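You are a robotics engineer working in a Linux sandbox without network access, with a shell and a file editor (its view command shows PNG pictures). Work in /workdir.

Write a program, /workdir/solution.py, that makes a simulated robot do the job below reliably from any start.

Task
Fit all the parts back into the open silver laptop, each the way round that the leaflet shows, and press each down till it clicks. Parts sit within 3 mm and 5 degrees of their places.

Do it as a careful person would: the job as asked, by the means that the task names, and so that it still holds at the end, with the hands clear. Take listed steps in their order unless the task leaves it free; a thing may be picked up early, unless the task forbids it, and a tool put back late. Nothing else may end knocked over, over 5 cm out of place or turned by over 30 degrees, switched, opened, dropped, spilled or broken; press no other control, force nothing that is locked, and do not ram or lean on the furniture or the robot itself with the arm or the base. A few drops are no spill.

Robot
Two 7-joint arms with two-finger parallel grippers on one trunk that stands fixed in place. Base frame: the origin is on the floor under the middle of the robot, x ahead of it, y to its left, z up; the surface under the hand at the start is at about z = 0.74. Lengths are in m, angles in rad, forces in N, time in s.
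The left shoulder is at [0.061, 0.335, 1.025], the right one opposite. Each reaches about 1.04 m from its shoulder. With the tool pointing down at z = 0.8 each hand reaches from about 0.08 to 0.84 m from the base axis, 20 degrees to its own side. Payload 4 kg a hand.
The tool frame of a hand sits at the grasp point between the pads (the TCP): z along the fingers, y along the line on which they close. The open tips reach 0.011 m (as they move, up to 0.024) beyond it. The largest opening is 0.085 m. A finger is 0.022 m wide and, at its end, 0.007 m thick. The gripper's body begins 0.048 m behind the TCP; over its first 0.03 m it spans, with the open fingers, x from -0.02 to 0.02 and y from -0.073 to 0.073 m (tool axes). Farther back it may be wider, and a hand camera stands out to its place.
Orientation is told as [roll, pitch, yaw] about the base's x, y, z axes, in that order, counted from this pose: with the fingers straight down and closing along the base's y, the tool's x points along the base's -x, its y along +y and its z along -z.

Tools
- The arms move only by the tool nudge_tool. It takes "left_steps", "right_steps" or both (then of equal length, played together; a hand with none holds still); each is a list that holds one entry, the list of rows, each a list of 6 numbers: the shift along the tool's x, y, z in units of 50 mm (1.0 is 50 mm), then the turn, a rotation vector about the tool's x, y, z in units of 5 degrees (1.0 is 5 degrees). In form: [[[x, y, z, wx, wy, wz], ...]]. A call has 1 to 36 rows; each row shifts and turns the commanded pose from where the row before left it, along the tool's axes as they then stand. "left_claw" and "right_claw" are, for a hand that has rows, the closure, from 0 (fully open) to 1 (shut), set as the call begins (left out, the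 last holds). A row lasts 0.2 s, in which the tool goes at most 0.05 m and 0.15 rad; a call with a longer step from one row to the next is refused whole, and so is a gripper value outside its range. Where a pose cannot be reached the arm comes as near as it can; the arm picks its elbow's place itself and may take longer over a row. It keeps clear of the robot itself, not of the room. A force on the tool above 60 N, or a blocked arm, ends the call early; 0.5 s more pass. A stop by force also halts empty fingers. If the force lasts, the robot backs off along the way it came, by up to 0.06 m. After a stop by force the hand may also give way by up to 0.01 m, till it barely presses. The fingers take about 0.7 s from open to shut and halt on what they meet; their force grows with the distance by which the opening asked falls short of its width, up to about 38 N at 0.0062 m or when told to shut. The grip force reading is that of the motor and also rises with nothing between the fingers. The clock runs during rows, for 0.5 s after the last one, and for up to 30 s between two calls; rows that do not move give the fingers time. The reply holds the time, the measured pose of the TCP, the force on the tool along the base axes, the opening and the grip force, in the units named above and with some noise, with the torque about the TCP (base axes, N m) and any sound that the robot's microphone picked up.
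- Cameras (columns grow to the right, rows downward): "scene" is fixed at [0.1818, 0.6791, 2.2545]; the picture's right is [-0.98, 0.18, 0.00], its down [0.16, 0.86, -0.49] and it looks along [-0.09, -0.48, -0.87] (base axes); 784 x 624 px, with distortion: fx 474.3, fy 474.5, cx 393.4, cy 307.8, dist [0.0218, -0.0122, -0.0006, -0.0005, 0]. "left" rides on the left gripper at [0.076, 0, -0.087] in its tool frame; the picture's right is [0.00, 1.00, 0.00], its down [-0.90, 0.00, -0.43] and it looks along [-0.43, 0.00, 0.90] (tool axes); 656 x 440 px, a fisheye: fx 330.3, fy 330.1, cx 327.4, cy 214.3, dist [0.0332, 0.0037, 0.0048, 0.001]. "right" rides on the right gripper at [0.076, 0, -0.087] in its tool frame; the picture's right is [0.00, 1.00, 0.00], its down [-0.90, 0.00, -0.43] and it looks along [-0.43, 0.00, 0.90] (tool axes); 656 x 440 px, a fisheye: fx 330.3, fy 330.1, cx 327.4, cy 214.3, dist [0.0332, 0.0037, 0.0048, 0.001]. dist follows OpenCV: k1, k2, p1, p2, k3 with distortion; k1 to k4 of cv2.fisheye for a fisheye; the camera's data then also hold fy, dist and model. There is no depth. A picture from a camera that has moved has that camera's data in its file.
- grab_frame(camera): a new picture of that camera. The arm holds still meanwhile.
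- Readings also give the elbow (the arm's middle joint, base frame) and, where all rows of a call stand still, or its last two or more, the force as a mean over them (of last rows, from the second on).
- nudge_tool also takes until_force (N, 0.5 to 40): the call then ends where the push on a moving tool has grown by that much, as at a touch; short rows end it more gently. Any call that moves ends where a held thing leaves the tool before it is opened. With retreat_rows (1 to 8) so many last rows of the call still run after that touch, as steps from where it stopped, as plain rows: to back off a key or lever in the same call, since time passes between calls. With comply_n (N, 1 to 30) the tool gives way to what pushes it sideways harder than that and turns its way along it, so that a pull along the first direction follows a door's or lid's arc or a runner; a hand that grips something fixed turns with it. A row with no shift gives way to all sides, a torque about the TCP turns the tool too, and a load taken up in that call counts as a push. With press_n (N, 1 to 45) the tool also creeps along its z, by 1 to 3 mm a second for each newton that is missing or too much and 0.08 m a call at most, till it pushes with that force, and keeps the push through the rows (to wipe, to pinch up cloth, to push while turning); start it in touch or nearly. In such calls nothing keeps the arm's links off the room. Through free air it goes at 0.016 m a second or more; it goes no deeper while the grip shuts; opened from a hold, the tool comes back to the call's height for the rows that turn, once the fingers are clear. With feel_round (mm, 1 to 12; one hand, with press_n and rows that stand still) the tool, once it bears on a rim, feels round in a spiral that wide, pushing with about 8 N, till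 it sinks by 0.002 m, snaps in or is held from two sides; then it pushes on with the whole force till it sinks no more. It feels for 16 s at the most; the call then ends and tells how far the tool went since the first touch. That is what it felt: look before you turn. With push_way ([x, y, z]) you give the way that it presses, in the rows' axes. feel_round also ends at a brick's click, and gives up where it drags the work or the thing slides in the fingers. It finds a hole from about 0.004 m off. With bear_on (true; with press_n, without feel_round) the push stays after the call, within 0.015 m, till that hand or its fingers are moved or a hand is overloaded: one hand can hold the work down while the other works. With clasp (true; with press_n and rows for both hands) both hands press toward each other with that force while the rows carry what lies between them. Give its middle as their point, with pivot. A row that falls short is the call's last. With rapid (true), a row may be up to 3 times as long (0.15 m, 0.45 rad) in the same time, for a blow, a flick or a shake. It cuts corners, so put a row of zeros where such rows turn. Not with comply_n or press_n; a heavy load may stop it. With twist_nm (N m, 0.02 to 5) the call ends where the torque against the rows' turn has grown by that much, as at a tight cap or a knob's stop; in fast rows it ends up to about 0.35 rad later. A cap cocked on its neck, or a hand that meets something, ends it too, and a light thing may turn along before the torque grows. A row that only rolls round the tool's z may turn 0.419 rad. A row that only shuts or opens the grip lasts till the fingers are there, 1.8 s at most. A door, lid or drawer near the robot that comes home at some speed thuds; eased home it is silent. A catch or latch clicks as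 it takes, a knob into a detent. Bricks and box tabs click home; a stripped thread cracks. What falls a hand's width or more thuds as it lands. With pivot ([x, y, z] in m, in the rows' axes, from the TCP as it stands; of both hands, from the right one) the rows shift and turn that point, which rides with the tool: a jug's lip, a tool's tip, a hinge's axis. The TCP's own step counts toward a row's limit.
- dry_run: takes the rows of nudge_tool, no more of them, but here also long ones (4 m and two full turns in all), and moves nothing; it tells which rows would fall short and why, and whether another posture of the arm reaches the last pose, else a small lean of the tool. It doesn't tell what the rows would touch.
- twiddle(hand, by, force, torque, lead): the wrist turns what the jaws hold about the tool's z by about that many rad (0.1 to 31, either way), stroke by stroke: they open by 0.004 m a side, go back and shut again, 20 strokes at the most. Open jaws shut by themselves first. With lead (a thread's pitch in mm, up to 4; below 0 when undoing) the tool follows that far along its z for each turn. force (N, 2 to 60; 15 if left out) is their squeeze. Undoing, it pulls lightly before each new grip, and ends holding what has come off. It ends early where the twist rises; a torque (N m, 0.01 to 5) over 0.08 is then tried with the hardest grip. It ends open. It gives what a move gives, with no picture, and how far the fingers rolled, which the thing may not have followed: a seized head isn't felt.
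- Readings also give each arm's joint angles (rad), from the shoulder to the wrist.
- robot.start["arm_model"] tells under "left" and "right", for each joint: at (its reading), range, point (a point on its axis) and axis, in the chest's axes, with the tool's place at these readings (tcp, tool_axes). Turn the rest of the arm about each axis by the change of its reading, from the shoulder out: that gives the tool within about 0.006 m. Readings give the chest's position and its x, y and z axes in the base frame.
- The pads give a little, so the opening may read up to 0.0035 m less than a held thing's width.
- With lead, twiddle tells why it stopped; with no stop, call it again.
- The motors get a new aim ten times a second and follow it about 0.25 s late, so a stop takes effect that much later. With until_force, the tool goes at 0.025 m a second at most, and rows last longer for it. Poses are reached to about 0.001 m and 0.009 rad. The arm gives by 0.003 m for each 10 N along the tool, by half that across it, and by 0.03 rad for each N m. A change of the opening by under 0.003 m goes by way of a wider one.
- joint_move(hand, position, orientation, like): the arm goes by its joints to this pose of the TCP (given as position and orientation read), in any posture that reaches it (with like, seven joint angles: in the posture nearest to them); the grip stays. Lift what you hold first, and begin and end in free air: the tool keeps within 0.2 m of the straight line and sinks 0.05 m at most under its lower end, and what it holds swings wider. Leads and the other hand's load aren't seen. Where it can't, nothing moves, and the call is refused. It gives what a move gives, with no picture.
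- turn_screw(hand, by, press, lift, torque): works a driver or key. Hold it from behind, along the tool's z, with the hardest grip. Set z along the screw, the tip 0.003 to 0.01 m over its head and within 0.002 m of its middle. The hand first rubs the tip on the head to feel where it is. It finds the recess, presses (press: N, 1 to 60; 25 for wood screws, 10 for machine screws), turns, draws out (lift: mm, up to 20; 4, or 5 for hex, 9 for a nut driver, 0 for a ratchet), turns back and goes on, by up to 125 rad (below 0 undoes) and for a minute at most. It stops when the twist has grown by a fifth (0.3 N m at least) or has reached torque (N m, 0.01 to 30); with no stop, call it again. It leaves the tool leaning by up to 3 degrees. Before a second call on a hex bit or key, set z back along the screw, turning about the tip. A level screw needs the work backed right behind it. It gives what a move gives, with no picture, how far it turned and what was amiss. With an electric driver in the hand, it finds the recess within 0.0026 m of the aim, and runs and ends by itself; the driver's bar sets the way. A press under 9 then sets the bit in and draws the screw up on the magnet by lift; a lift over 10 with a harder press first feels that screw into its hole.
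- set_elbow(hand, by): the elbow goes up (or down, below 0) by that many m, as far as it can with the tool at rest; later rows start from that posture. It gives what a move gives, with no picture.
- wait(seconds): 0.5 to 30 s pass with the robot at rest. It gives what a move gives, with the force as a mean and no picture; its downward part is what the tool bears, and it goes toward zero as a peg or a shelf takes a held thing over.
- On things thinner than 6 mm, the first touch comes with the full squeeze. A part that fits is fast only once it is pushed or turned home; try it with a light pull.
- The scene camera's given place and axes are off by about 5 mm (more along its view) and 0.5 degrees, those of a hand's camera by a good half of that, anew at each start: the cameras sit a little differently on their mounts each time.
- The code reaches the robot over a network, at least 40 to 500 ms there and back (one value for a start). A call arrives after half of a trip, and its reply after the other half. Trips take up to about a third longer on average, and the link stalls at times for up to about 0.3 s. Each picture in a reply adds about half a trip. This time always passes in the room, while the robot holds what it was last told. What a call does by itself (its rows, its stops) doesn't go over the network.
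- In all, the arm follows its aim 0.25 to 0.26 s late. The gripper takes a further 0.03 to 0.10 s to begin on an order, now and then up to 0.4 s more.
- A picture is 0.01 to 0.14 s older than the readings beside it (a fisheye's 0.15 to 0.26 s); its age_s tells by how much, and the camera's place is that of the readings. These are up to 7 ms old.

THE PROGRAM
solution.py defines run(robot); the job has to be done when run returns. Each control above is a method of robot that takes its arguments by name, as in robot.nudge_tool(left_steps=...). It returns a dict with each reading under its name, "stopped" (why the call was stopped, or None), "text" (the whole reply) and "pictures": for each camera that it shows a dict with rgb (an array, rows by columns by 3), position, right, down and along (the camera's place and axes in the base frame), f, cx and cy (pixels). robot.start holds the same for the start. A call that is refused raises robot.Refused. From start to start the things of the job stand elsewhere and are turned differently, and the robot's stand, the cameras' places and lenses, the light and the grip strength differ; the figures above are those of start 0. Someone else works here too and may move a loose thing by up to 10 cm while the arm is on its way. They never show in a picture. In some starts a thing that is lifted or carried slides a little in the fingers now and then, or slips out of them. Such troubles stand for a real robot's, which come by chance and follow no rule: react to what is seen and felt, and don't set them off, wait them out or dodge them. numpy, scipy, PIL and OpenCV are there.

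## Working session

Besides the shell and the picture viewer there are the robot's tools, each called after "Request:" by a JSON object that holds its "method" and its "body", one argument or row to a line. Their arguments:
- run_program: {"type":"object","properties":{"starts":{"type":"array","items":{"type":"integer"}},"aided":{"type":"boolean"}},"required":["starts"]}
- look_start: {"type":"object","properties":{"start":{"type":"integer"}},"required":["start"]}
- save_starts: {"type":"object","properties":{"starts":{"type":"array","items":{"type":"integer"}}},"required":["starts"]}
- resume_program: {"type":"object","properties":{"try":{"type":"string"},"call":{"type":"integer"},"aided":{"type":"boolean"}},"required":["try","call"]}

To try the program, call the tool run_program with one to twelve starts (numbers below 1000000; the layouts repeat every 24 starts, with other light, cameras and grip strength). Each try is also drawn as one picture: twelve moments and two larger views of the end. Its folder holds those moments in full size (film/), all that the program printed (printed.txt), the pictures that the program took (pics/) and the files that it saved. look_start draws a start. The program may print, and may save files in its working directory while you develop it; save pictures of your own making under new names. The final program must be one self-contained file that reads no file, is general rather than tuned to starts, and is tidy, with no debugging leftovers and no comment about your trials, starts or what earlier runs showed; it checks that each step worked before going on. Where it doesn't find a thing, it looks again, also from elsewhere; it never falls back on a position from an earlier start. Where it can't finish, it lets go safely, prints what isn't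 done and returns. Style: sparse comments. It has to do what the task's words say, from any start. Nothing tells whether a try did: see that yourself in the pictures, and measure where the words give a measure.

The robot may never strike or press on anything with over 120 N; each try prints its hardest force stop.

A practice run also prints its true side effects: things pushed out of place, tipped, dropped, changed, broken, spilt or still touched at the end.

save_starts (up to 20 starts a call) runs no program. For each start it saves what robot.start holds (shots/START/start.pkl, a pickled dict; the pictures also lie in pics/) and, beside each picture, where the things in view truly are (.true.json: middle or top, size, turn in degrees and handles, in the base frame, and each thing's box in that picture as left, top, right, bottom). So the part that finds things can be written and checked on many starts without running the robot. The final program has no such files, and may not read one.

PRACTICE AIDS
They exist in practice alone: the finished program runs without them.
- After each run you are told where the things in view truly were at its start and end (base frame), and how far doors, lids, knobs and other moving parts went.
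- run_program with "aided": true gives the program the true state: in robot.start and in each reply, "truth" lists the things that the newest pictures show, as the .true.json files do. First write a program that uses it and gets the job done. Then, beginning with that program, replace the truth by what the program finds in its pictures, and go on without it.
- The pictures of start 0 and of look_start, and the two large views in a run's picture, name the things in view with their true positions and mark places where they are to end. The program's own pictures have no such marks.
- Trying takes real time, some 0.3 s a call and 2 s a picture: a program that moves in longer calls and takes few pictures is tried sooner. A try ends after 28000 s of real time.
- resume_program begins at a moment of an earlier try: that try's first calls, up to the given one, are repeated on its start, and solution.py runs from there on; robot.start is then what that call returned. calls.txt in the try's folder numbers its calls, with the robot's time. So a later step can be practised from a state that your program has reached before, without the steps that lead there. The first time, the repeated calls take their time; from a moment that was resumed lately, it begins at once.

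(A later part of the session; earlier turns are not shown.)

```bash
cd /workdir && cat dev/p4_arm.py dev/p7_job.py | head -420
```

```text
# Moving an arm.

UPPER_ARM, FOREARM, WRIST = 0.4208, 0.3143, 0.3095
SHORTEST, LONGEST, ACROSS = 0.31, 0.724, 1.15
WIDEST, FINGER = 0.085, 0.011
PARKED_JOINTS = [-0.9, 0.25, 0, 1.8, 0, 1.1, 0.95]


class Mishap(Exception):
    """A step did not go as planned."""


@functools.lru_cache(None)
def hand_balls(opening):
    """Balls (x, y, z, radius) round the fingers, their links, the gripper, the wrist and the camera."""
    pad, tip = opening / 2 / MM, tip_depth(opening) / MM
    paired = [(8, pad + 3, 3 - tip, 5), (7, pad + 5, 18 - tip, 6), (6, pad + 10, 35 - tip, 10),
              (5, pad + 24, 51 - tip, 8), (0, pad / 2 + 41, 64 - tip, 9), (0, 59, 80 - tip, 10),
              (0, 58, 96 - tip, 11), (0, pad / 2 + 10, 55, 21)]
    single = [(0, 0, 100, 44), (0, 0, 140, 44), (0, 0, 185, 50), (0, 0, 245, 52), (0, 0, 310, 62),
              (40, 0, 96, 18), (-78, 0, 97, 27), (-50, 0, 130, 27)]
    return MM * np.array([(i * x, j * y, z, r) for x, y, z, r in paired for i in (1, -1) for j in (1, -1)] + single)


def angle_between(a, b):
    return np.arccos(np.clip(((a[:3, :3] * b[:3, :3]).sum() - 1) / 2, -1, 1))


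def blend(start, end, share):
    return pose(start[:3, 3] + share * (end[:3, 3] - start[:3, 3]),
                yaw_of(start) + share * wrap(yaw_of(end) - yaw_of(start)),
                lean_of(start) + share * (lean_of(end) - lean_of(start)))


def between(start, end, step):
    """Poses on the straight line from start to end, without the start."""
    count = int(max(np.linalg.norm((end - start)[:3, 3]) / step, angle_between(start, end) / 0.1)) + 1
    return [blend(start, end, k / count) for k in range(1, count + 1)]


def taken_from(picture):
    lens = pose(picture['position'])
    lens[:3, :3] = Rotation.from_matrix(np.array([picture['right'], picture['down'], picture['along']]).T).as_matrix()
    return lens @ inv(LENS)


class Arm:
    def __init__(self, robot, name, readings):
        self.robot, self.name, self.readings = robot, name, readings
        self.side = 1 if name == 'left' else -1
        joints = robot.start['arm_model'][name]['point']
        self.shoulder = np.add(robot.start['chest position'], [*joints[0][:2], joints[1][2]])
        self.aside = self.under_wrist(0.38, 0.9 * self.side, 0.98, 3.1 * self.side)
        self.aim = self.hand
        self.cramped = False
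        self.mount = np.zeros(6)
        self.balance = np.ones(3, np.float32)
        self.clicks = 0

    def read(self, what):
        return self.readings[f'{self.name}_{what}']

    @property
    def hand(self):
        out = pose(self.read('position'))
        out[:3, :3] = Rotation.from_euler('xyz', self.read('orientation')).as_matrix()
        return out

    def wrist(self, hand):
        """Distance, bearing and height of the wrist from the shoulder."""
        x, y, z = hand[:3, 3] + WRIST * hand[:3, 2] - self.shoulder
        return np.array([np.hypot(x, y), np.arctan2(y, x), z])

    def under_wrist(self, distance, bearing, z, yaw, lean=(0, 0)):
        hand = pose((0, 0, z), yaw, lean)
        hand[:2, 3] = self.shoulder[:2] + distance * np.array([np.cos(bearing), np.sin(bearing)]) - WRIST * hand[:2, 2]
        return hand

    def posture(self, hand):
        """With the elbow up: the arm's stretch, the bend left to the wrist, the last joint's turn from its end."""
        distance, bearing, height = self.wrist(hand)
        stretch = np.hypot(distance, height)
        fold = np.arccos(np.clip((FOREARM ** 2 + stretch ** 2 - UPPER_ARM ** 2) / (2 * FOREARM * stretch), -1, 1))
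        forearm = hand[:3, :3].T @ pose(yaw=bearing, lean=(0, fold - np.arctan2(distance, -height)))[:3, :3]
        bend = min(forearm[2, 0] - 0.33, forearm[2, 2] + 0.38)
        return stretch, bend, self.side * np.arctan2(forearm[1, 2], -forearm[0, 2]) % (2 * np.pi)

    def ease(self, hand):
        """About how many metres a pose lies inside the arm's limits."""
        stretch, bend, twist = self.posture(hand)
        return min(LONGEST - stretch, stretch - SHORTEST, 0.05 * bend, 0.03 * (2.85 - abs(twist - np.pi)),
                   0.3 * (ACROSS + self.side * self.wrist(hand)[1]))

    def swing(self, start, end):
        """Poses that take the wrist round the shoulder and turn the hand as its last joint allows."""
        first, last = (np.r_[self.wrist(hand)[:2], hand[2, 3], yaw_of(hand), lean_of(hand)] for hand in (start, end))
        rough = self.side * (self.posture(end)[2] - self.posture(start)[2]) + last[1] - first[1]
        last[3] = first[3] + rough + wrap(last[3] - first[3] - rough)
        change = np.abs(last - first)
        length = np.linalg.norm([change[0], max(first[0], last[0]) * change[1], change[2]])
        length += WRIST * (np.hypot(*change[4:]) + change[3] * max(tilt_of(start), tilt_of(end)))
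        count = int(max(length / 0.045, (change[3] + np.hypot(*change[4:])) / 0.14)) + 1
        return [self.under_wrist(*row[:4], row[4:]) for row in np.linspace(first, last, count + 1)[1:]]

    def listen(self, reply):
        """Count the catches that took, less those that popped open."""
        sounds = str(reply.get('heard'))
        self.clicks += ('snap' in sounds or 'click' in sounds) - ('pop' in sounds)
        return reply

    def play(self, path, opening=None, **options):
        """Go through the poses; gives the reason if the move was stopped."""
        if opening is not None:
            options[f'{self.name}_claw'] = float(np.clip(1 - opening / WIDEST, 0, 1))
        for first in range(0, len(path), 36):
            poses, rows = [self.aim, *path[first:first + 36]], []
            for a, b in zip(poses, poses[1:]):
                step = TOOL @ inv(a) @ b @ TOOL
                turn = Rotation.from_matrix(step[:3, :3]).as_rotvec(degrees=True)
                rows.append(np.r_[step[:3, 3] / 0.05, turn / 5].round(7).tolist())
            reply = self.robot.nudge_tool(**{f'{self.name}_steps': [rows]}, **options)
            self.readings.update(self.listen(reply))
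            self.aim = poses[-1]
            if reply['stopped']:
                self.aim = self.hand if 'measured' in reply['stopped'] else self.stopping_point(poses)
                return reply['stopped']
        return None

    def stopping_point(self, poses):
        hand, points = self.hand, []
        for a, b in zip(poses, poses[1:]):
            way = (b - a)[:3] * (0.1, 0.1, 0.1, 1)
            gone = (hand - a)[:3] * (0.1, 0.1, 0.1, 1)
            points.append(blend(a, b, np.clip((gone * way).sum() / ((way * way).sum() + 1e-12), -3, 3)))
        misses = [np.linalg.norm((hand - point)[:3] * (0.1, 0.1, 0.1, 1)) for point in points]
        return points[np.argmin(misses)] if min(misses) < 0.004 else hand

    def unwind(self):
        """Go aside by the joints, into the elbow-up posture on which the planning counts."""
        with contextlib.suppress(self.robot.Refused):
            reply = self.robot.joint_move(hand=self.name, position=self.aside[:3, 3].tolist(),
                                          orientation=[0, 0, float(yaw_of(self.aside))], like=PARKED_JOINTS)
            self.readings.update(self.listen(reply))
            self.aim, self.cramped = self.hand if reply['stopped'] else self.aside, False

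    def follow(self, path, opening=None):
        stopped = self.play(path, opening)
        if stopped:
            raise Mishap(stopped)

    def line(self, end, step=0.012):
        return between(self.aim, end, step)

    def touch(self, depth, force, step=0.001):
        """Sink until the push has grown by force; tells whether it did."""
        return bool(self.play(self.line(shifted(self.aim, z=-depth), step), until_force=force))

    def view(self, picture):
        view = View(picture, blend(self.hand, taken_from(picture), 0.5), self.read('opening'), self.mount)
        view.image *= self.balance
        return view

    def look(self):
        """A picture; it is taken again if the hand was still creeping."""
        for again in (False, True):
            if again:
                self.play([self.aim])
            picture = self.listen(self.robot.grab_frame(camera=self.name))['pictures'][self.name]
            creep = pose((0, 0, 0.06)) @ inv(self.hand) @ taken_from(picture) @ pose((0, 0, -0.06))
            if apart(creep, pose()) < MM and angle_between(creep, pose()) < 0.007:
                break
        return self.view(picture)


# The job.

SURVEYS = [[(0.62, 0.28), (0.38, 0.3)], [(0.68, 0.44), (0.66, 0.12), (0.36, 0.1)]]
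SQUEEZE = 0.006
AT_LIMIT = -0.005


class Job:
    def __init__(self, robot):
        readings = dict(robot.start)
        self.arms = [Arm(robot, name, readings) for name in ('left', 'right')]
        self.views = [arm.view(robot.start['pictures'][arm.name]) for arm in self.arms]
        self.scene = Scene()
        self.planner = Planner(self.scene, self.arms)
        self.part = self.hold = None

    def balls(self, arm, opening=None):
        balls = hand_balls(round(opening or arm.read('opening'), 3))
        if self.hold is None or self.hold.arm is not arm:
            return balls
        return np.vstack([balls, np.c_[apply(inv(self.hold.frame), self.part.model.corners), np.zeros(8)]])

    def go(self, arm, end, opening=None):
        # The readings slowly correct what is known of the commanded pose.
        arm.aim = blend(arm.aim, arm.hand, 0.3)
        stopped = arm.play(self.planner.route(arm, end, self.balls(arm, opening)) + [end] * 2, opening)
        if stopped:
            arm.play(arm.line(shifted(arm.aim, z=0.05)))
            raise Mishap(stopped)
        arm.cramped = np.linalg.norm((arm.hand - end)[:3, 3]) > 0.012 or angle_between(arm.hand, end) > 0.05
        if arm.cramped:
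            arm.aim = arm.hand
            raise Mishap('the arm fell short of its aim')

    def park(self, arm):
        if apart(arm.aim, arm.aside) > 0.02:
            self.go(arm, arm.aside)
        if arm.cramped or not np.allclose(arm.read('joint angles'), PARKED_JOINTS, atol=1):
            arm.unwind()

    def stand_back(self):
        for arm in self.arms:
            self.park(arm)

    def travel(self, arm, end, opening=None):
        self.park(next(other for other in self.arms if other is not arm))
        self.go(arm, end, opening)

    def look(self, arm):
        """A view with the part in the hand masked out."""
        view = arm.look()
        return view.without([apply(view.hand @ inv(self.hold.frame), self.part.model.corners)] if self.hold else [])

    def survey(self, stations):
        views = []
        for arm in self.arms:
            for x, y in stations:
                hand = pose((x, y * arm.side, 1.04))
                self.go(arm, hand @ pose(yaw=arm.wrist(hand)[1] + 0.4 * arm.side), 0.07)
                views.append(arm.look())
            self.park(arm)
        return views

    def prepare(self):
        scene = self.scene
        for stations in SURVEYS:
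            self.views += self.survey(stations)
            if scene.find_laptop(self.views) and scene.find_leaflet(self.views):
                break
        else:
            raise Mishap('the laptop and its leaflet were not found')
        for arm in reversed(self.arms):
            self.calibrate(arm)
        scene.leaflet = fit(self.views, SHEET, scene.leaflet, LYING)[0]
        scene.find_parts(self.views)

    def circle(self, arm):
        """Views of the laptop from three sides."""
        distance, bearing, _ = arm.wrist(self.scene.laptop)
        views = []
        for twist in (0.8, 2.7, 4.6):
            hand = arm.under_wrist(np.clip(distance, 0.45, 0.65), bearing, 0.86, bearing + arm.side * twist)
            self.travel(arm, hand @ pose((0.03, 0, 0)), WIDEST)
            views.append(arm.look())
        return views

    def calibrate(self, arm):
        """Find how the camera sits on its mount."""
        for _ in range(3):
            views = self.circle(arm)
            self.scene.find_laptop(views[-1:]) or self.scene.find_laptop(views)
            place, _ = fit(views, LAPTOP, self.scene.laptop, LYING, arm.mount, BROAD)
            if all(fit([view], LAPTOP, place, [0.01] * 6, spans=[2.5])[1] > GLIMPSED for view in views):
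                self.scene.laptop = place
                self.scene.empty_laptop += [(view, place) for view in views]
                return
            arm.mount[:] = 0
        raise Mishap('the laptop was not seen clearly')

    def inspect(self):
        """Look the laptop over; a part that is not seen in its bay counts as not fitted."""
        scene = self.scene
        views = self.circle(min(self.arms, key=lambda arm: arm.wrist(scene.laptop)[0]))
        if not (scene.fit_laptop(views, [scene.laptop]) or scene.find_laptop(views)):
            raise Mishap('the laptop was not seen clearly for the last check')
        scene.fit_laptop(views, [scene.laptop])
        for part in scene.parts:
            seat = scene.seat(part.bay)
            found = best_of(sight(view, part.model, seat, LYING) for view in views)
            if found is not NOTHING and (found.merit < 0.45 or apart(found.place, seat) > 3 * MM):
                part.bay = part.place = None

    def search(self, part):
        """Look round where the part was last seen, then all over the bench."""
        if part.last_seen is not None:
            point = np.r_[part.last_seen[:2, 3], BENCH_Z]
            near, far = sorted(self.arms, key=lambda arm: arm.wrist(part.last_seen)[0] + apart(arm.aim, part.last_seen))
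            for arm, height in ((near, 0.24), (far, 0.2)):
                hand = self.planner.vantage(arm, point, height)
                if hand is not None:
                    self.travel(arm, hand, WIDEST)
                    if self.scene.find_part(part, [arm.look()], point, (0.28, 0.28)):
                        return
        self.stand_back()
        for stations in SURVEYS:
            views = self.survey(stations)
            self.scene.find_laptop(views)
            if self.scene.find_part(part, views):
                return
        part.vain_searches += 1
        raise Mishap('it was not found')

    def approach(self, part):
        """Hover over the part until a close look agrees with the plan; gives the move and the hand's pose."""
        for _ in range(4):
            if part.place is None:
                self.search(part)
            planned, side, move = part.place, part.side, self.planner.next_move(part)
            arm = move.hold.arm
            hand = self.planner.reach(move.hold, part.model, levelled(planned))[1]
            with part.trying(move.hold):
                self.travel(arm, hovering(hand, planned), wide(move.hold.grip))
            view, part.place = arm.look(), None
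            if not self.scene.find_part(part, [view], planned[:3, 3], (0.02, 0.02), least=SURE):
                part.failures[arm, move.hold.grip] += 0.4
                self.scene.find_part(part, [view], planned[:3, 3], (0.13, 0.13), least=SURE)
            elif (part.side is side and part.offset(planned, part.place) < 0.012
                  and abs((planned - part.place)[2, 3]) < 0.008):
                if not self.scene.lies_flat(part.place):
                    self.triangulate(part, arm, view)
                hand = self.planner.reach(move.hold, part.model, part.place, AT_LIMIT)[1]
                if hand is not None:
                    return move, hand
        part.place = part.last_seen = None
        raise Mishap('it was not seen clearly')

    def triangulate(self, part, arm, view):
        """Find the height and tilt of a part that lies on other things, with a view from each side."""
        views, home = [view], arm.aim
        for side in (0.06, -0.06):
            hand = shifted(home, *side * home[:2, 1])
            if self.planner.margin(arm, hand) > 0:
                self.go(arm, hand)
                views.append(arm.look())
        self.go(arm, home)
        support, place = locate(views, part.model, part.place)
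        if support > GLIMPSED:
            self.scene.note(part, place)

    def sink(self, arm, hand, leeway):
        """Lower the open fingers to their pose; they may be held up by leeway at most."""
        near = shifted(hand, z=0.014)
        start = shifted(hand, z=max(arm.aim[2, 3] - hand[2, 3] - 0.015, 0.014))
        path = arm.line(start, 0.005) + between(start, near, 0.005) + between(near, shifted(hand, z=0.001), 0.0025)
        touched = arm.play(path, until_force=5)
        for _ in range(4):
            miss = (hand - arm.hand)[:3, 3]
            if touched or (abs(miss[2]) < 0.7 * MM and np.hypot(*miss[:2]) < 1.6 * MM):
                break
            touched = arm.play([shifted(arm.aim, *0.7 * miss)], until_force=5)
        if arm.hand[2, 3] - hand[2, 3] > max(leeway, 1.5 * MM):
            raise Mishap('the fingers met something on the way down')

    def grasp(self, part, hold, hand):
        arm, grip = hold.arm, hold.grip
        part.handled, part.pressed = True, False
        doubt = 0 if part.failures.total() < 2 else 3
        cant = abs(hand[:3, 1] @ part.place[:3, 2]) * grip.width
        deeper = 1.5 * self.planner.is_shallow(part, grip)
        hand = shifted(hand, z=-(np.clip(grip.tips - 1.5, 0, cant / 2) + deeper) * MM)
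        self.sink(arm, hand, part.model.top - (grip.tips + 2.5 - doubt - deeper) * MM)
        frame = inv(part.place) @ arm.hand
        slide = (frame - hold.frame)[:3, 3]
        arm.play([arm.aim] * 2, grip.width * MM - SQUEEZE)
        self.hold = hold._replace(frame=shifted(hold.frame, *slide - hold.frame[:3, 1] * (slide @ hold.frame[:3, 1])))
        if abs(arm.read('opening') - grip.width * MM) > (1.5 + doubt) * MM:
            self.release(0.012)
            raise Mishap('the fingers did not close on it as they should')

    def release(self, play=0.005):
        arm = self.hold.arm
        self.part.place = self.part.last_seen = levelled(arm.hand @ inv(self.hold.frame))
        opening, self.hold = max(arm.read('opening'), self.hold.grip.width * MM) + play, None
        arm.play([arm.aim] * 3, opening)
        arm.follow(arm.line(shifted(arm.aim, z=0.025), 0.009))

    def lowest(self, arm, hand):
        balls = self.balls(arm)
        return (apply(hand, balls[:, :3])[:, 2] - balls[:, 3]).min()

    def rise(self, arm, height=CARRY_Z):
        missing = height - 0.003 - self.lowest(arm, arm.aim)
        if missing > 0.009:
            arm.follow(arm.line(shifted(arm.aim, z=missing)))

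    def lift(self, height=CARRY_Z):
        self.rise(self.hold.arm, height)
        if not self.holding():
            raise Mishap('it slipped out of the fingers')

    def rake(self, part, move, hand):
        arm = move.hold.arm
        self.sink(arm, hand, 0.002)
        end = shifted(move.place, z=(arm.aim - hand)[2, 3])
        stopped = arm.play(arm.line(end, 0.005), until_force=12)
        part.place = part.last_seen = shifted(part.place, *0.9 * (arm.hand - hand)[:2, 3])
        if stopped:
            raise Mishap('it would not slide')

    def drag(self, part, move, hand):
        arm = move.hold.arm
        arm.play(arm.line(shifted(hand, z=-0.005), 0.003), 0.001, until_force=4)
        arm.play(arm.line(shifted(arm.aim, *(move.place - part.place)[:2, 3]), 0.005), press_n=4, comply_n=8)
        arm.aim = arm.hand
        part.place, part.last_seen = None, blend(part.place, move.place, 0.7)

    def carry(self, place):
        hand = self.planner.reach(self.hold, self.part.model, place, AT_LIMIT)[1]
        if hand is None:
            raise Mishap('its place cannot be reached with this hold')
        self.lift()
        self.travel(self.hold.arm, hovering(hand, place))
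        return hand
```

```bash
cd /workdir && ls runs | tail -15; ls runs/*044*4822* 2>/dev/null| head; cat lg.sh
```

```text
043_start16
043_start4808
043_start4809
044_start4812
044_start4813
044_start4814
044_start4815
044_start4816
044_start4817
044_start4818
044_start4819
044_start4820
044_start4821
044_start4822
044_start4823
bare.png
calls.txt
film
film.png
log.txt
pics
printed.txt
solution.py
state104.pkl
state114.pkl
# lg.sh RUN START [from to]: without range only the notes
f=/workdir/runs/$(printf %03d $1)_start$2/log.txt
if [ -z "$3" ]; then grep -v "^#" $f; else awk -v a=$3 -v b=$4 '/^#/{n=substr($1,2)+0} n>=a&&n<=b' $f; fi | sed -E "s/, 'stopped in row[^']*': .*//; s/\{'until_force': ([0-9.]+)\}/uf\1/; s/\{'stopped': .stopped in row ([0-9]+) \([a-z ]*\)/STOP\1/; s/, /,/g; s/ j=\[[^]]*\]/${J:+&}/; s/t=[0-9.]+ //; s/recognise /see /; s/next_move //; s/; the commanded pose.*//" | cut -c1-${W:-170}
```

```bash
cd /workdir && cat dev/p4_arm.py dev/p7_job.py | tail -n +420
```

```text
    def set_down(self, place):
        arm, hand = self.hold.arm, self.carry(place)
        near = shifted(hand, z=0.008)
        arm.play(arm.line(near, 0.005) + between(near, shifted(hand, z=-0.004), 0.0015), until_force=3)
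        if arm.hand[2, 3] - hand[2, 3] > 0.007:
            self.scene.bare &= ~covers(self.part.model, place, self.scene.cells)
            raise Mishap('something lies where it was to be set down')
        self.release(0.01)

    def overturn(self, hand):
        arm = self.hold.arm
        hand = shifted(hand, z=BENCH_Z - 0.008 - self.lowest(arm, hand))
        self.lift(BENCH_Z + 0.085)
        self.go(arm, shifted(hand, z=0.075))
        arm.play(arm.line(hand, 0.004), until_force=3)
        self.release(0.016)
        self.part.place = None

    def check_hold(self, view):
        """See how the part sits in the fingers, for it may have slid."""
        hold, model = self.hold, self.part.model
        axes = pose(np.multiply((hold.grip.x, hold.grip.y, hold.grip.tips), MM), yaw_of(hold.frame))
        order = [1, 0, 2, 4, 3, 5] if hold.grip.turn % 180 else slice(None)
        expected = view.hand @ inv(hold.frame)
        place, support = fit([view], model, expected, GRIPPED[order])
        found = Sighting(support - 0.15 * max(0, apart(place, expected) / MM - 1), place)
        for sag, pitch in itertools.product((1, 3.5), (0, 0.15, -0.15)) if found.merit < 0.7 else ():
            guess = expected @ axes @ pose((0, 0, -sag * MM), lean=(0, pitch)) @ inv(axes)
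            place, support = fit([view], model, guess, SLID[order])
            found = best_of([found, Sighting(support - 0.25, place)])
        if found.merit < 0.45:
            raise Mishap('it sits askew in the fingers')
        change = inv(expected) @ found.place
        if np.ptp(apply(change, model.corners[::2])[:, 2]) < 2 * MM:
            change = levelled(change @ pose((0, 0, model.height))) @ pose((0, 0, -model.height))
        self.hold = hold._replace(frame=inv(change) @ hold.frame)

    def follow_laptop(self, arm):
        point = self.scene.laptop[:3, 3]
        for height in (0.2, 0.3):
            hand = self.planner.vantage(arm, point, height)
            if hand is not None:
                self.travel(arm, hand)
                if self.scene.find_laptop([self.look(arm)]):
                    return
        raise Mishap('the laptop is no longer seen')

    def insert(self, part, move):
        scene, arm = self.scene, move.hold.arm
        way_round = pose(yaw=yaw_of(move.place) - yaw_of(scene.laptop))
        for _ in range(4):
            planned = scene.seat(move.bay) @ way_round
            self.carry(planned)
            view = arm.look()
            self.check_hold(view)
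            view = view.without([apply(view.hand @ inv(self.hold.frame), part.model.corners)])
            if scene.fit_laptop([view], [scene.laptop]):
                seat = scene.seat(move.bay) @ way_round
                hand = self.planner.reach(self.hold, part.model, seat, AT_LIMIT)[1]
                if hand is not None and apart(hand, arm.aim) < 0.02 and angle_between(hand, arm.aim) < 0.1:
                    break
            elif not scene.find_laptop([view]):
                self.follow_laptop(arm)
        else:
            raise Mishap('its bay was not seen clearly')
        clicks = arm.clicks
        self.lower(part, hand)
        self.release()
        part.place = part.last_seen = seat
        if arm.clicks <= clicks and not self.press(part):
            raise Mishap('it did not click')
        part.bay = move.bay

    def lower(self, part, hand):
        """Bring the part down between the corner guides; the joints stick, so this may take a few goes."""
        arm, held = self.hold.arm, inv(self.hold.frame)
        clicks, near = arm.clicks, shifted(hand, z=0.011)
        path = arm.line(shifted(hand, z=0.022), 0.005) + between(shifted(hand, z=0.022), near, 0.004)
        for attempt in range(8):
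            bottom = shifted(path[-1], z=(hand - path[-1])[2, 3] - 0.006)
            touched = arm.play(path + between(path[-1], bottom, 0.0011), until_force=3)
            if arm.clicks > clicks:
                return
            if not self.holding() or 'left the tool' in str(touched):
                raise Mishap('it slipped out of the fingers')
            now = arm.hand
            if not touched:
                return
            if now[2, 3] - hand[2, 3] < 1.5 * MM:
                if tilt_of(hand @ held) < 0.02:
                    arm.touch(0.005, 7)
                return
            if part.offset(now @ held, hand @ held) < (0.55 + 0.05 * attempt + 3 * part.model.radius) * MM:
                return
            lifted = shifted(arm.aim, z=0.003)
            turn = pose(yaw=0.6 * wrap(yaw_of(hand) - yaw_of(now)) if part.model.radius > 0.05 else 0)
            aimed = shifted(lifted, *0.6 * (hand - now)[:2, 3])
            aimed[:3, :3] = (turn @ aimed)[:3, :3]
            path = [lifted, aimed]

    def holding(self):
        return self.hold.arm.read('opening') > self.hold.grip.width * MM - SQUEEZE + 1.2 * MM

    def press(self, part):
        """Press the part with the shut finger tips; tells whether it clicked."""
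        part.pressed = True
        for spot in part.kind.spots:
            arm, hand = self.planner.press_pose(part, spot)
            clicks = arm.clicks
            if angle_between(hand, arm.aim) > 0.3 or apart(hand, arm.aim) > 0.07:
                self.rise(arm)
                self.travel(arm, hovering(hand, part.place), 0.001)
            self.go(arm, shifted(hand, z=0.016), 0.001)
            near = shifted(hand, z=0.007)
            arm.play(arm.line(near, 0.005) + between(near, shifted(hand, z=-0.009), 0.0013), until_force=7)
            if arm.clicks == clicks:
                arm.touch(0.012, 16)
            arm.follow(arm.line(shifted(arm.aim, z=0.032)))
            if arm.clicks > clicks:
                return True
        return False

    def is_fast(self, arm):
        """Try the gripped part with a light pull."""
        start = arm.hand
        return arm.touch(-0.006, 4.5) and self.holding() and arm.hand[2, 3] - start[2, 3] < 2.5 * MM

    def spare_clicks(self):
        """How many more catches were heard to take than parts are known to be fitted."""
        return sum(arm.clicks for arm in self.arms) - sum(bool(part.bay) for part in self.scene.parts)

    def advance(self, part):
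        move, hand = self.approach(part)
        bay = self.planner.bay_under(part)
        if bay and not part.pressed:
            if self.spare_clicks() > 0 or self.press(part):
                part.bay = bay
            return
        with part.trying(move.hold):
            if move.action == 'rake':
                self.rake(part, move, hand)
            elif move.action == 'drag':
                self.drag(part, move, hand)
            else:
                self.grasp(part, move.hold, hand)
                self.deliver(part, move, bay)
            self.rise(move.hold.arm)
        part.failures.clear()

    def deliver(self, part, move, bay):
        if bay and self.is_fast(move.hold.arm):
            part.bay = bay
            self.release()
        elif move.action == 'overturn':
            self.overturn(move.place)
        elif move.action == 'shift':
            self.set_down(move.place)
        else:
            self.insert(part, move)

    def let_go(self):
        """Leave the hands empty and raised, with a held part laid on the mat if that can be done."""
        part = self.part
        if self.hold and self.holding():
            with contextlib.suppress(Mishap):
                for place in self.planner.stopover(part, self.hold):
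                    self.set_down(place)
        if self.hold and self.holding():
            self.hold.arm.touch(self.hold.arm.aim[2, 3] - BENCH_Z, 3, 0.003)
        with contextlib.suppress(Mishap):
            if self.hold:
                self.release(0.012)
                part.place = None
        for arm in self.arms:
            with contextlib.suppress(Mishap):
                self.rise(arm)
                if arm.cramped:
                    self.park(arm)
            if arm.cramped:
                with contextlib.suppress(Mishap):
                    self.rise(arm, BENCH_Z + 0.2)
                arm.unwind()

    def install(self, part):
        self.part = part
        for attempt in range(18):
            if attempt % 4 == 3:
                part.place = None
            try:
                self.advance(part)
            except Mishap as mishap:
                print(f'{part.kind.name}: {mishap}')
                self.let_go()
            if part.bay:
                return
            if part.vain_searches == 3:
                break
        raise Mishap(f'the {part.kind.name} could not be fitted')

    def secure(self):
        """If a catch has popped open again, press the parts until it clicks."""
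        for part in self.scene.parts:
            if self.spare_clicks() < 0:
                with contextlib.suppress(Mishap):
                    self.press(part)

    def missing(self):
        return [part for part in self.scene.parts if not part.bay]

    def persist(self, step):
        for _ in range(2):
            try:
                return step()
            except Mishap as mishap:
                print(f'Trying again: {mishap}')
                self.let_go()
                self.stand_back()
        return step()

    def work(self):
        for arm, view in zip(self.arms, self.views):
            arm.balance = white_balance(view)
            view.image *= arm.balance
            arm.unwind()
        self.persist(self.prepare)
        for _ in range(2):
            for part in self.missing():
                self.install(part)
            self.secure()
            self.persist(self.inspect)
            if not self.missing():
                return


def run(robot):
    job = Job(robot)
    try:
        job.work()
    except (Mishap, robot.Refused) as mishap:
        print(f'Stopping: {mishap}')
    with contextlib.suppress(Mishap, robot.Refused):
        job.let_go()
        job.stand_back()
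    missing = [part.kind.name for part in job.missing()]
    print(f'Not fitted: {", ".join(missing)}' if missing else 'All parts have clicked home.')
```

```bash
cd /workdir && W=200 sh lg.sh 44 4822 114 124 | head -40; W=200 sh lg.sh 44 4822 188 200 | head -40
```

```text
#114 r n=3 d=[5.2,0.0,-24.5]  p=[787.4,-78.4,812.4] o=[-0.001,0.211,-3.14] F=[-1.3,0.2,-0.7] w=0.0178 g=0.1 
  install charging board done at call 114 t=294.3
  == port board insert right cost 3.5 w=36 frame (5.1 0 27.3 0 8 180) to (782.9 -155.1 753.6 0.1)
#115 r n=14 d=[14.4,439.5,-7.7] {'claw': 0.435} p=[594.0,-467.4,821.8] o=[0.002,0.136,2.0] F=[-0.65,0.13,0.17] w=0.0481 g=0.1 
#116 grab right 
#116 creep (-0.4 0.2 0 0.2 0 0.1)
  see port board r=0.02 0.76 (591.9 -460.5 754 -64.5) 
#117 r n=12 d=[-5.0,-1.0,37.7] uf5 p=[593.6,-465.4,783.2] o=[-0.003,0.137,2.016] F=[0.2,0.1,0.5] w=0.0481 g=0.1 
#118 r n=1 d=[-0.2,-0.4,1.3] uf5 p=[593.7,-465.3,782.3] o=[-0.003,0.139,2.016] F=[-0.3,-0.7,0.7] w=0.0481 g=0.0 
#119 r n=1 d=[-0.0,-0.3,0.7] uf5 p=[593.9,-465.3,781.3] o=[-0.003,0.139,2.016] F=[0.5,-0.1,0.2] w=0.0481 g=0.0 
#120 r n=2 d=[0.0,0.0,0.0] {'claw': 0.647} p=[594.4,-465.3,781.7] o=[-0.003,0.139,2.016] F=[-0.09,-0.11,0.11] w=0.0361 g=20.0 
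  grasp w=0.0361 (5.2 0 27.3 0 8 180)
#121 r n=4 d=[5.2,0.0,-36.7]  p=[595.1,-466.3,818.8] o=[0.003,0.136,2.018] F=[-0.8,0.3,0.7] w=0.0306 g=0.0 
  !! advance it slipped out of the fingers
#122 r n=3 d=[0.0,0.0,0.0] {'claw': 0.435} p=[595.1,-466.2,818.8] o=[0.003,0.136,2.018] F=[0.2,-0.16,0.07] w=0.0486 g=0.1 
#123 r n=3 d=[3.5,0.0,-24.8]  p=[594.1,-464.0,844.5] o=[0.002,0.138,2.017] F=[-0.1,-0.6,0.7] w=0.0486 g=0.1 
#124 r n=5 d=[-3.2,0.5,-50.6] {'claw': 0.0} p=[590.3,-456.9,894.1] o=[0.003,0.004,2.088] F=[0.03,0.32,0.52] w=0.0853 g=0.0 
#188 r n=27 d=[-461.1,600.6,-200.9]  p=[297.7,-627.9,980.5] o=[0.004,0.0,-3.102] F=[-0.43,-0.17,-0.07] w=0.0275 g=0.1 
#189 l n=22 d=[600.0,-127.1,163.0] {'claw': 0.318} p=[792.4,260.9,820.9] o=[-0.052,0.066,1.621] F=[0.26,-0.22,-0.49] w=0.0587 g=0.0 
#190 grab left 
#190 creep (-0.2 0.2 -0.2 0.1)
  see battery r=0.02 0.93 (792 257.1 740 -87.2) 
#191 l n=16 d=[-5.1,2.1,52.9] uf5 p=[794.6,259.7,769.2] o=[-0.052,0.066,1.621] F=[0.3,-0.6,1.0] w=0.0587 g=0.0 
#192 l n=1 d=[1.2,3.0,2.3] uf5 p=[792.4,258.3,766.3] o=[-0.052,0.066,1.621] F=[0.1,-0.3,0.1] w=0.0587 g=0.0 
#193 l n=1 d=[0.4,1.3,0.3] uf5 p=[790.7,258.3,767.0] o=[-0.052,0.066,1.621] F=[-0.4,-0.7,0.6] w=0.0587 g=0.0 
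#194 l n=1 d=[0.4,0.1,0.9] uf5 p=[790.5,258.1,766.6] o=[-0.052,0.066,1.621] F=[-0.8,-0.2,-0.7] w=0.0587 g=0.0 
#195 l n=1 d=[0.3,-0.0,0.6] uf5 p=[790.4,256.9,764.1] o=[-0.052,0.066,1.621] F=[-0.3,-0.2,-0.4] w=0.0587 g=0.1 
#196 l n=2 d=[0.0,0.0,0.0] {'claw': 0.529} p=[790.4,257.1,764.6] o=[-0.052,0.066,1.621] F=[-0.37,0.18,0.1] w=0.0465 g=20.5 
  grasp w=0.0465 (0.1 0 24.1 0 4 180)
#197 l n=5 d=[3.7,-2.8,-52.6]  p=[789.9,257.5,818.4] o=[-0.057,0.066,1.622] F=[-0.5,0.4,-0.4] w=0.0399 g=0.0 
  !! advance it slipped out of the fingers
#198 l n=3 d=[0.0,0.0,0.0] {'claw': 0.318} p=[789.8,257.5,818.3] o=[-0.057,0.066,1.622] F=[-0.05,-0.08,0.01] w=0.058 g=0.0 
#199 l n=3 d=[1.7,-1.3,-24.9]  p=[789.4,257.8,842.6] o=[-0.057,0.066,1.622] F=[-0.3,1.3,-0.8] w=0.058 g=0.1 
#200 l n=5 d=[-12.8,43.6,-54.2] {'claw': 0.0} p=[744.8,267.2,895.2] o=[0.0,-0.002,1.749] F=[-0.43,0.1,0.18] w=0.0845 g=0.0 
```

```bash
cd /workdir && cat dev/p0_head.py dev/p1_shapes.py dev/p2_models.py
```

```text
"""Refit the parts of the silver laptop, in the order and the way round that its leaflet shows."""
import contextlib
import copy
import functools
import itertools
from collections import Counter, namedtuple

import cv2
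import numpy as np
from scipy import fft
from scipy.optimize import least_squares
from scipy.spatial.transform import Rotation

BENCH_Z = 0.74
MM = 0.001


# Geometry: poses are 4 x 4 matrices.

def pose(position=(0, 0, 0), yaw=0.0, lean=(0, 0)):
    c, s = np.cos(yaw), np.sin(yaw)
    out = np.eye(4)
    out[:3, :3] = np.array([[c, -s, 0], [s, c, 0], [0, 0, 1]]) @ cv2.Rodrigues(np.array([*lean, 0.0]))[0]
    out[:3, 3] = position
    return out


def apply(frame, points):
    return np.asarray(points) @ frame[:3, :3].T + frame[:3, 3]


def inv(frame):
    return np.linalg.inv(frame)


def shifted(frame, x=0.0, y=0.0, z=0.0):
    out = frame.copy()
    out[:3, 3] += (x, y, z)
    return out


def yaw_of(frame):
    return np.arctan2(frame[1, 0] - frame[0, 1], frame[0, 0] + frame[1, 1])


def lean_of(frame):
    return Rotation.from_matrix((pose(yaw=-yaw_of(frame)) @ frame)[:3, :3]).as_rotvec()[:2]


def levelled(frame):
    return pose(frame[:3, 3], yaw_of(frame))


def tilt_of(frame):
    return np.arccos(np.clip(frame[2, 2], -1, 1))


def wrap(angle, period=2 * np.pi):
    return (angle + period / 2) % period - period / 2


def apart(a, b):
    return np.linalg.norm(a[:2, 3] - b[:2, 3])


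# Looks of things, in mm: flat faces drawn from the bottom up. A face's wall is the height of the
# side below its outline; faces with wall None give colour but no edges.

Face = namedtuple('Face', 'outline z colour wall', defaults=[0])


def box(x0, x1, y0, y1, radius=0):
    if not radius:
        return np.array([[x1, y1], [x0, y1], [x0, y0], [x1, y0]], float)
    corners = box(x0 + radius, x1 - radius, y0 + radius, y1 - radius)
    steps = np.linspace(0, 1, 4 if radius < 8 else 7)
    return np.array([corner + radius * np.array([np.cos(a), np.sin(a)])
                     for k, corner in enumerate(corners) for a in (k + steps) * np.pi / 2])


def disc(x, y, radius):
    return box(x - radius, x + radius, y - radius, y + radius, radius)


class Model:
    def __init__(self, height, faces, piece=4.0):
        self.faces, self.height = faces, height * MM
        corners = np.vstack([face.outline for face in faces]) * MM
        self.low, self.high = corners.min(0), corners.max(0)
        self.radius = np.linalg.norm(corners, axis=1).max()
        self.top = max(face.z for face in faces) * MM
        self.corners = np.array(list(itertools.product(*zip(self.low, self.high), (0, self.top))))
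        edges = np.array([edge for k in range(len(faces)) for edge in self._edges(k, piece)])
        self.middle, self.half, self.wall = edges[:, :3] * MM, edges[:, 3:6] * MM, edges[:, 6] * MM
        self.contrast = edges[:, 7:]
        grid = itertools.product(*np.linspace(self.low, self.high, 32)[1:-1].T / MM)
        covered = [(point, faces[k]) for point in grid if (k := self._face_at(point)) >= 0]
        self.dots = np.array([(*point, face.z) for point, face in covered]) * MM
        self.colours = np.array([face.colour for _, face in covered], np.float32)

    def _face_at(self, point):
        inside = [k for k, face in enumerate(self.faces)
                  if cv2.pointPolygonTest(face.outline.astype(np.float32), tuple(point), False) > 0]
        return max(inside, default=-1)

    def _edges(self, k, piece):
        face = self.faces[k]
        if face.wall is None:
            return
        for a, b in zip(face.outline, np.roll(face.outline, -1, 0)):
            length = np.linalg.norm(b - a)
            count = int(np.ceil(length / piece - 0.1))
            for i in range(count):
                middle = a + (b - a) * (i + 0.5) / count
                normal = np.array([b[1] - a[1], a[0] - b[0]]) / length
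                beyond = self._face_at(middle + 0.6 * normal)
                if self._face_at(middle - 0.6 * normal) != k or beyond > k:
                    continue
                contrast = np.subtract(face.colour, self.faces[beyond].colour) * (beyond >= 0)
                contrast = contrast / max(np.linalg.norm(contrast), 1)
                yield [*middle, face.z, *(b - a) / count / 2, 0, face.wall, *contrast]

    def draw(self, yaw, scale, ground):
        """Top view with scale metres per pixel and its weights, with a rim of ground if given."""
        rim, fine = 0.003 + 0.04 * self.radius, 3
        half = int((self.radius + rim) / scale) + 1
        size = (2 * half + 1) * fine
        image = np.full((size, size, 3), ground or self.faces[0].colour, np.uint8)
        weight = np.zeros((size, size), np.uint8)
        turn = np.array([[np.cos(yaw), np.sin(yaw)], [-np.sin(yaw), np.cos(yaw)]])
        for face in self.faces:
            points = [np.round(face.outline @ turn * MM * fine / scale + (size - 1) / 2).astype(np.int32)]
            cv2.fillPoly(image, points, face.colour)
            cv2.fillPoly(weight, points, 255)
            if ground:
                cv2.polylines(weight, points, True, 255, int(2 * rim * fine / scale))
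        image, weight = (cv2.resize(a, (2 * half + 1,) * 2, interpolation=cv2.INTER_AREA)
                         for a in (image, weight))
        return image.astype(np.float32), weight.astype(np.float32) / 255


MAT, PINK = (125, 146, 128), (190, 145, 155)
WHITE, SHINY, STEEL, GREY = (225, 222, 215), (195, 195, 190), (160, 158, 155), (88, 88, 90)
DARK, BLACK = (62, 61, 58), (45, 44, 42)
GREEN, BLUE, OLIVE, MOSS = (66, 112, 70), (52, 88, 145), (100, 108, 60), (70, 83, 51)
YELLOW, GOLD, COPPER, ORANGE = (225, 190, 60), (205, 170, 85), (195, 125, 75), (225, 125, 60)

LAPTOP = Model(12.5, [
    Face(box(-170, 170, -118, 118), 15.5, STEEL, None),
    Face(box(-167.5, 167.5, -115.55, 115.55), 15.5, GREY),
    Face(box(160, 170, -92, 48), 10, GREY, None),
    Face(box(-170, -160, -118, -35), 10, GREY, None),
    Face(box(-86.1, 86.1, 59.9, 98.1), 10.4, DARK),
    Face(box(-150.2, -113.8, 78.9, 93.1), 10.4, DARK),
    Face(box(113.8, 150.2, 78.9, 93.1), 10.4, DARK),
    Face(box(-136.2, -87.8, -100.2, -51.8), 10.3, DARK),
    Face(box(-162, -150, -102, -48), 14.3, BLACK, 3.8),
    Face(box(140, 158.1, 4, 36.2), 13.2, DARK, 2.7),
    Face(box(135.9, 158.1, -84, -27.8), 13.2, DARK, 2.7),
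    Face(box(35.9, 124.1, -24, 40.1), 10.2, STEEL),
    Face(box(44.6, 115.5, -15, 31.1), 10.9, DARK),
    Face(box(26, 128.1, -110, -29.9), 10.2, STEEL),
    Face(box(-50, 27, -110, -99), 10.2, STEEL, None),
    Face(box(36.6, 55.5, -73, -51), 14.4, DARK, 3.9),
    Face(np.array([[24.2, 48.2], [-163.8, 48.2], [-163.8, -38], [-76, -38], [-76, -95], [24.2, -95]]),
         13.6, GREEN, 1.4),
    Face(box(-145.1, -102.9, 34.9, 45.1), 13.6, WHITE),
    Face(box(-168, -150, 17.5, 32), 20, STEEL, None),
    Face(box(-67.8, -8.2, 15, 37), 16.8, WHITE),
    Face(box(-62, -14, 42, 46), 16.8, WHITE, None),
    Face(box(-43, -17, -31, -5), 14.5, OLIVE, None),
    Face(box(19, 35, -10, 26), 15, BLACK, None),
    Face(box(35, 38, -8, 24), 14, GOLD),
    Face(box(19, 27.5, -76, -48), 15, BLACK, None),
    Face(box(-81, -51, -113, -99), 16, STEEL, None),
    Face(box(131, 161, -113, -99), 16, STEEL, None),
    *[Face(disc(x, y, 3.55), 13.7, GOLD) for x, y in ((-158, 42), (-86, 42), (18, 42), (-70, -89), (18, -89))],
    *[Face(disc(x, y, 2.05), 15, GOLD) for x, y in
      ((-160, 108), (-100, 108), (100, 108), (160, 108), (-160, 58), (160, 54))],
], piece=7)
LEAFLET_EDGE = Model(5, [
    Face(box(-14, 20, -226, 226), 0, MAT, None),
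    Face(box(0, 20, -210, 210), 5, WHITE),
], piece=20)
SHEET = Model(0, [Face(box(4, 301, -210, 210), 2, WHITE)], piece=15)
SHEET.middle, SHEET.half = (apply(pose(lean=(0, -np.pi / 3)), points) for points in (SHEET.middle, SHEET.half))
FAN = Model(10.8, [
    Face(box(-28, 28, -28, 28, 3), 10.7, STEEL),
    Face(box(-28, -22.5, -24, 24), 11.2, YELLOW),
    Face(disc(0.9, 0, 20.9), 10.9, (55, 55, 55)),
    Face(box(-6.1, 7.9, -3.6, 3.6), 10.7, (190, 188, 182)),
])
PIPE = Model(6, [
    Face(box(-75.5, -59.5, -51, 4), 5, (150, 95, 55), None),
    Face(box(41.8, 75.2, 17.3, 50.7), 5, (215, 152, 85), 4.8),
    Face(np.array([[41.5, 37.8], [-39, 37.8], [-52, 36.8], [-62, 33.6], [-68.8, 27.8], [-71.3, 20], [-71.3, -51],
                   [-63.7, -51], [-63.7, 19], [-62, 23.7], [-58, 26.9], [-50.5, 29.2], [-39, 30.2], [41.5, 30.2]]),
         7.7, COPPER),
    Face(box(40, 73, 30.2, 37.8), 7.7, COPPER, None),
    Face(box(-71.3, -63.7, -51, -20), 7.7, COPPER, None),
], piece=6)
RAM = Model(2.5, [
    Face(box(-33.7, 33.7, -15, 15), 2.2, GREEN, 0.8),
    Face(box(-32, 32, 11.6, 15), 2.3, GOLD),
    Face(box(3, 29.2, -9.6, 2.8), 3.6, (195, 193, 188)),
    Face(box(-29.6, -18.2, -10.7, 3.7), 3, GREY, None),
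    Face(box(-14.6, -3.2, -10.7, 3.7), 3, GREY, None),
    Face(box(-15, 15, 4.5, 9.7), 3, DARK),
])
CELL = Model(5.3, [
    Face(disc(0, 0, 10.2), 5.1, YELLOW, 4.8),
    Face(disc(0, 0, 6.2), 5.5, SHINY),
])
WIFI = Model(3, [
    Face(box(-13.5, 13.5, -15, 15), 1.3, GREEN, 0.8),
    Face(box(-13.5, -11, -13, 13), 1.3, GOLD, None),
    Face(box(-10.5, 10.5, -10.3, 12.4), 3.9, WHITE),
    Face(box(-7.6, 7.6, -3, 9.4), 3.9, STEEL),
    *[Face(box(x - 1, x + 1, -3, 9.4), 3.9, STEEL, None) for x in (-6.6, 6.6)],
    Face(disc(1, -12.7, 1.3), 2, GOLD, None),
    Face(disc(7, -12.7, 1.3), 2, GOLD, None),
], piece=3)
CHARGER = Model(5, [
    Face(box(-13, 13, -20, 20), 1.3, GREEN, 1.2),
    Face(box(-11.3, -6.9, -5.1, 5.1), 3.7, WHITE),
    Face(box(-4, 12.5, -6.6, 6.6), 11.3, YELLOW, 9.7),
], piece=3)
PORTS = Model(4, [
    Face(box(-15, 15, -32, 32), 1.3, BLUE, 0.8),
    Face(box(-12.7, -7.4, -9.1, 9.1), 3.4, WHITE),
    Face(box(-2, 14.9, 3.9, 18), 8.2, SHINY),
    Face(box(-2, 14.9, -18, -3.9), 8.2, SHINY),
])
DISK = Model(8.2, [
    Face(box(-38.9, 38.9, -26.7, 26.7), 8, (180, 178, 175)),
    Face(box(-27.8, 34.9, -22, 22), 8.3, WHITE, None),
    Face(box(-24, 29, -18, 7), 8.3, (185, 182, 175), None),
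    Face(box(-27.8, 34.9, 11.9, 22.9), 8.3, ORANGE),
    Face(box(-39, -33.3, -17.5, 17.5), 8.2, DARK),
])
SPEAKER = Model(10, [
    Face(box(-22, 22, -11, 11), 9.3, BLACK, 8.5),
    Face(box(-14.3, 14.3, -8.7, 8.7, 5.5), 10.1, (180, 178, 170)),
    Face(box(-11.4, 11.4, -6, 6, 4), 10.2, BLACK),
    Face(disc(-18, 0, 2.65), 10.3, (105, 135, 195)),
    Face(disc(18, 0, 2.65), 10.3, (105, 135, 195)),
])
BATTERY = Model(10.5, [
    Face(box(-89.8, 89.8, -22.9, 22.9), 10.1, (56, 54, 52), 9.2),
    Face(box(-79.9, -54.5, -22.9, -12), 10.9, (200, 195, 185), 4.8),
    Face(box(44, 76.4, -14.6, 1.9), 10.8, (175, 175, 175)),
    Face(box(-35, 75, 8, 14), 10.8, GREY, None),
], piece=6)

# A grip: its middle, the turn of the closing line from the part's y axis, the part's width there,
# the finger tips' height over the part's foot (mm, degrees), how much it is disliked, and whether
# the fingers have room for it in the bay.
Grip = namedtuple('Grip', 'x y turn width tips cost fits', defaults=[True])
# A kind of part: its bays in the laptop, how many turns of it look alike, and spots to press on.
Kind = namedtuple('Kind', 'name model bays symmetry grips spots')

LEAFLET_ORDER = [
    Kind('fan', FAN, [(-112, -76, 10.7)], 1,
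         [Grip(0, 0, 0, 56, 4, 0), Grip(0, 0, 90, 56, 4, 0)], [(0, 0, 11)]),
    Kind('heat pipe', PIPE, [(-88.5, -52, 14.6)], 1,
         [Grip(0, 34, 0, 8, 2.5, 0), Grip(58.5, 34, 90, 34, 1.5, 6)], [(58.5, 34, 8), (0, 34, 8)]),
    Kind('ram board', RAM, [(-38, 26, 16.8)], 1,
         [Grip(0, 0, 0, 30, -2.8, 0), Grip(0, 0, 90, 67.6, -2.8, 4)], [(0, 0, 3.6)]),
    Kind('clock cell', CELL, [(92, -64, 12.8)], 4,
         [Grip(0, 0, turn, 20.4, 1, 0) for turn in (0, 90)], [(0, 0, 5.5)]),
    Kind('wifi module', WIFI, [(46, -62, 14.6)], 1,
         [Grip(0, 0, 90, 27, -3.4, 0), Grip(0, 0, 0, 30, -3.4, 0), Grip(0, 1, 90, 21.2, 0.5, 2),
          Grip(0, 1, 0, 23.4, 0.5, 2.5)], [(0, 0, 4)]),
    Kind('charging board', CHARGER, [(149, 20, 13.6)], 1,
         [Grip(4.2, 0, 90, 16.5, 5, 0), Grip(4.2, 0, 0, 13.2, 5, 1.2)], [(2, 0, 11.3)]),
    Kind('port board', PORTS, [(147, -56, 13.6)], 1,
         [Grip(6.5, 0, 0, 36, 3, 0), Grip(6.5, 0, 90, 17, 4.4, 1.5)], [(2, 0, 8.2)]),
    Kind('disk', DISK, [(80, 8, 11.5)], 1,
         [Grip(0, 0, 0, 54, 2.5, 0), Grip(0, 0, 90, 78, 3.5, 3)], [(0, 0, 8.3)]),
    Kind('speaker', SPEAKER, [(-132, 86, 10.6), (132, 86, 10.6)], 2,
         [Grip(0, 0, 0, 22, 2.5, 0), Grip(0, 0, 90, 44, 4, 1)], [(0, 0, 10.2)]),
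    Kind('battery', BATTERY, [(0, 79, 10.6)], 1,
         [Grip(0, 0, 0, 46, 3.5, 0)], [(0, 0, 10.8)]),
]

# How a part looks and is gripped when it has fallen on its face or stands on edge.
Side = namedtuple('Side', 'name model symmetry grips on_edge', defaults=[False])

WRONG_SIDES = [
    Side('ram board', Model(2.5, [Face(box(-32, 32, -15, 0), 2.2, GOLD, None),
                                  Face(box(-33.7, 33.7, -11.4, 15), 2.2, MOSS),
                                  *[Face(box(x - 5.6, x + 5.6, -5, 10.7), 3.2, DARK) for x in (-24, -9, 9, 24)],
                                  Face(box(-29.6, 29.6, -10.5, -3.3), 3.2, DARK, None)]), 1,
         [Grip(0, 0, 0, 30, -1, 0), Grip(0, 0, 90, 67.6, -1, 4)]),
    Side('clock cell', Model(5.5, [Face(disc(0, 0, 10.2), 5.5, YELLOW, 4.8)], piece=2), 4,
         [Grip(0, 0, turn, 20.4, 1, 0) for turn in (0, 45, 90, 135)]),
    Side('wifi module', Model(3.5, [Face(box(-13.5, 0, -13.5, 13.5), 3.5, GOLD, None),
                                    Face(box(-10.7, 13.5, -15, 15), 3.5, MOSS)], piece=3), 1,
         [Grip(0, 0, 90, 27, 0, 0), Grip(0, 0, 0, 30, 0, 0)]),
    Side('charging board', Model(11, [Face(box(-13, 13, -20, 20), 11, MOSS)], piece=3), 2,
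         [Grip(0, 0, 90, 26, 4, 0), Grip(0, 0, 0, 40, 4, 1)]),
    Side('port board', Model(7.8, [Face(box(-15, 15, -32, 32), 7.8, MOSS)]), 2,
         [Grip(0, 0, 90, 30, 2, 0), Grip(0, 0, 0, 64, 2, 2)]),
    Side('speaker', Model(10, [Face(box(-22, 22, -11, 11), 10, BLACK, 8.5)]), 2,
         [Grip(0, 0, 0, 22, 2.5, 0), Grip(0, 0, 90, 44, 4, 1)]),
    Side('speaker', Model(14, [Face(box(-21.9, 21.9, -4.65, 4.65), 21.6, BLACK, 19.5)], piece=3), 2,
         [Grip(0, 0, 90, 44, 7, 0), Grip(0, 0, 0, 10, 7, 1)], on_edge=True),
]
```

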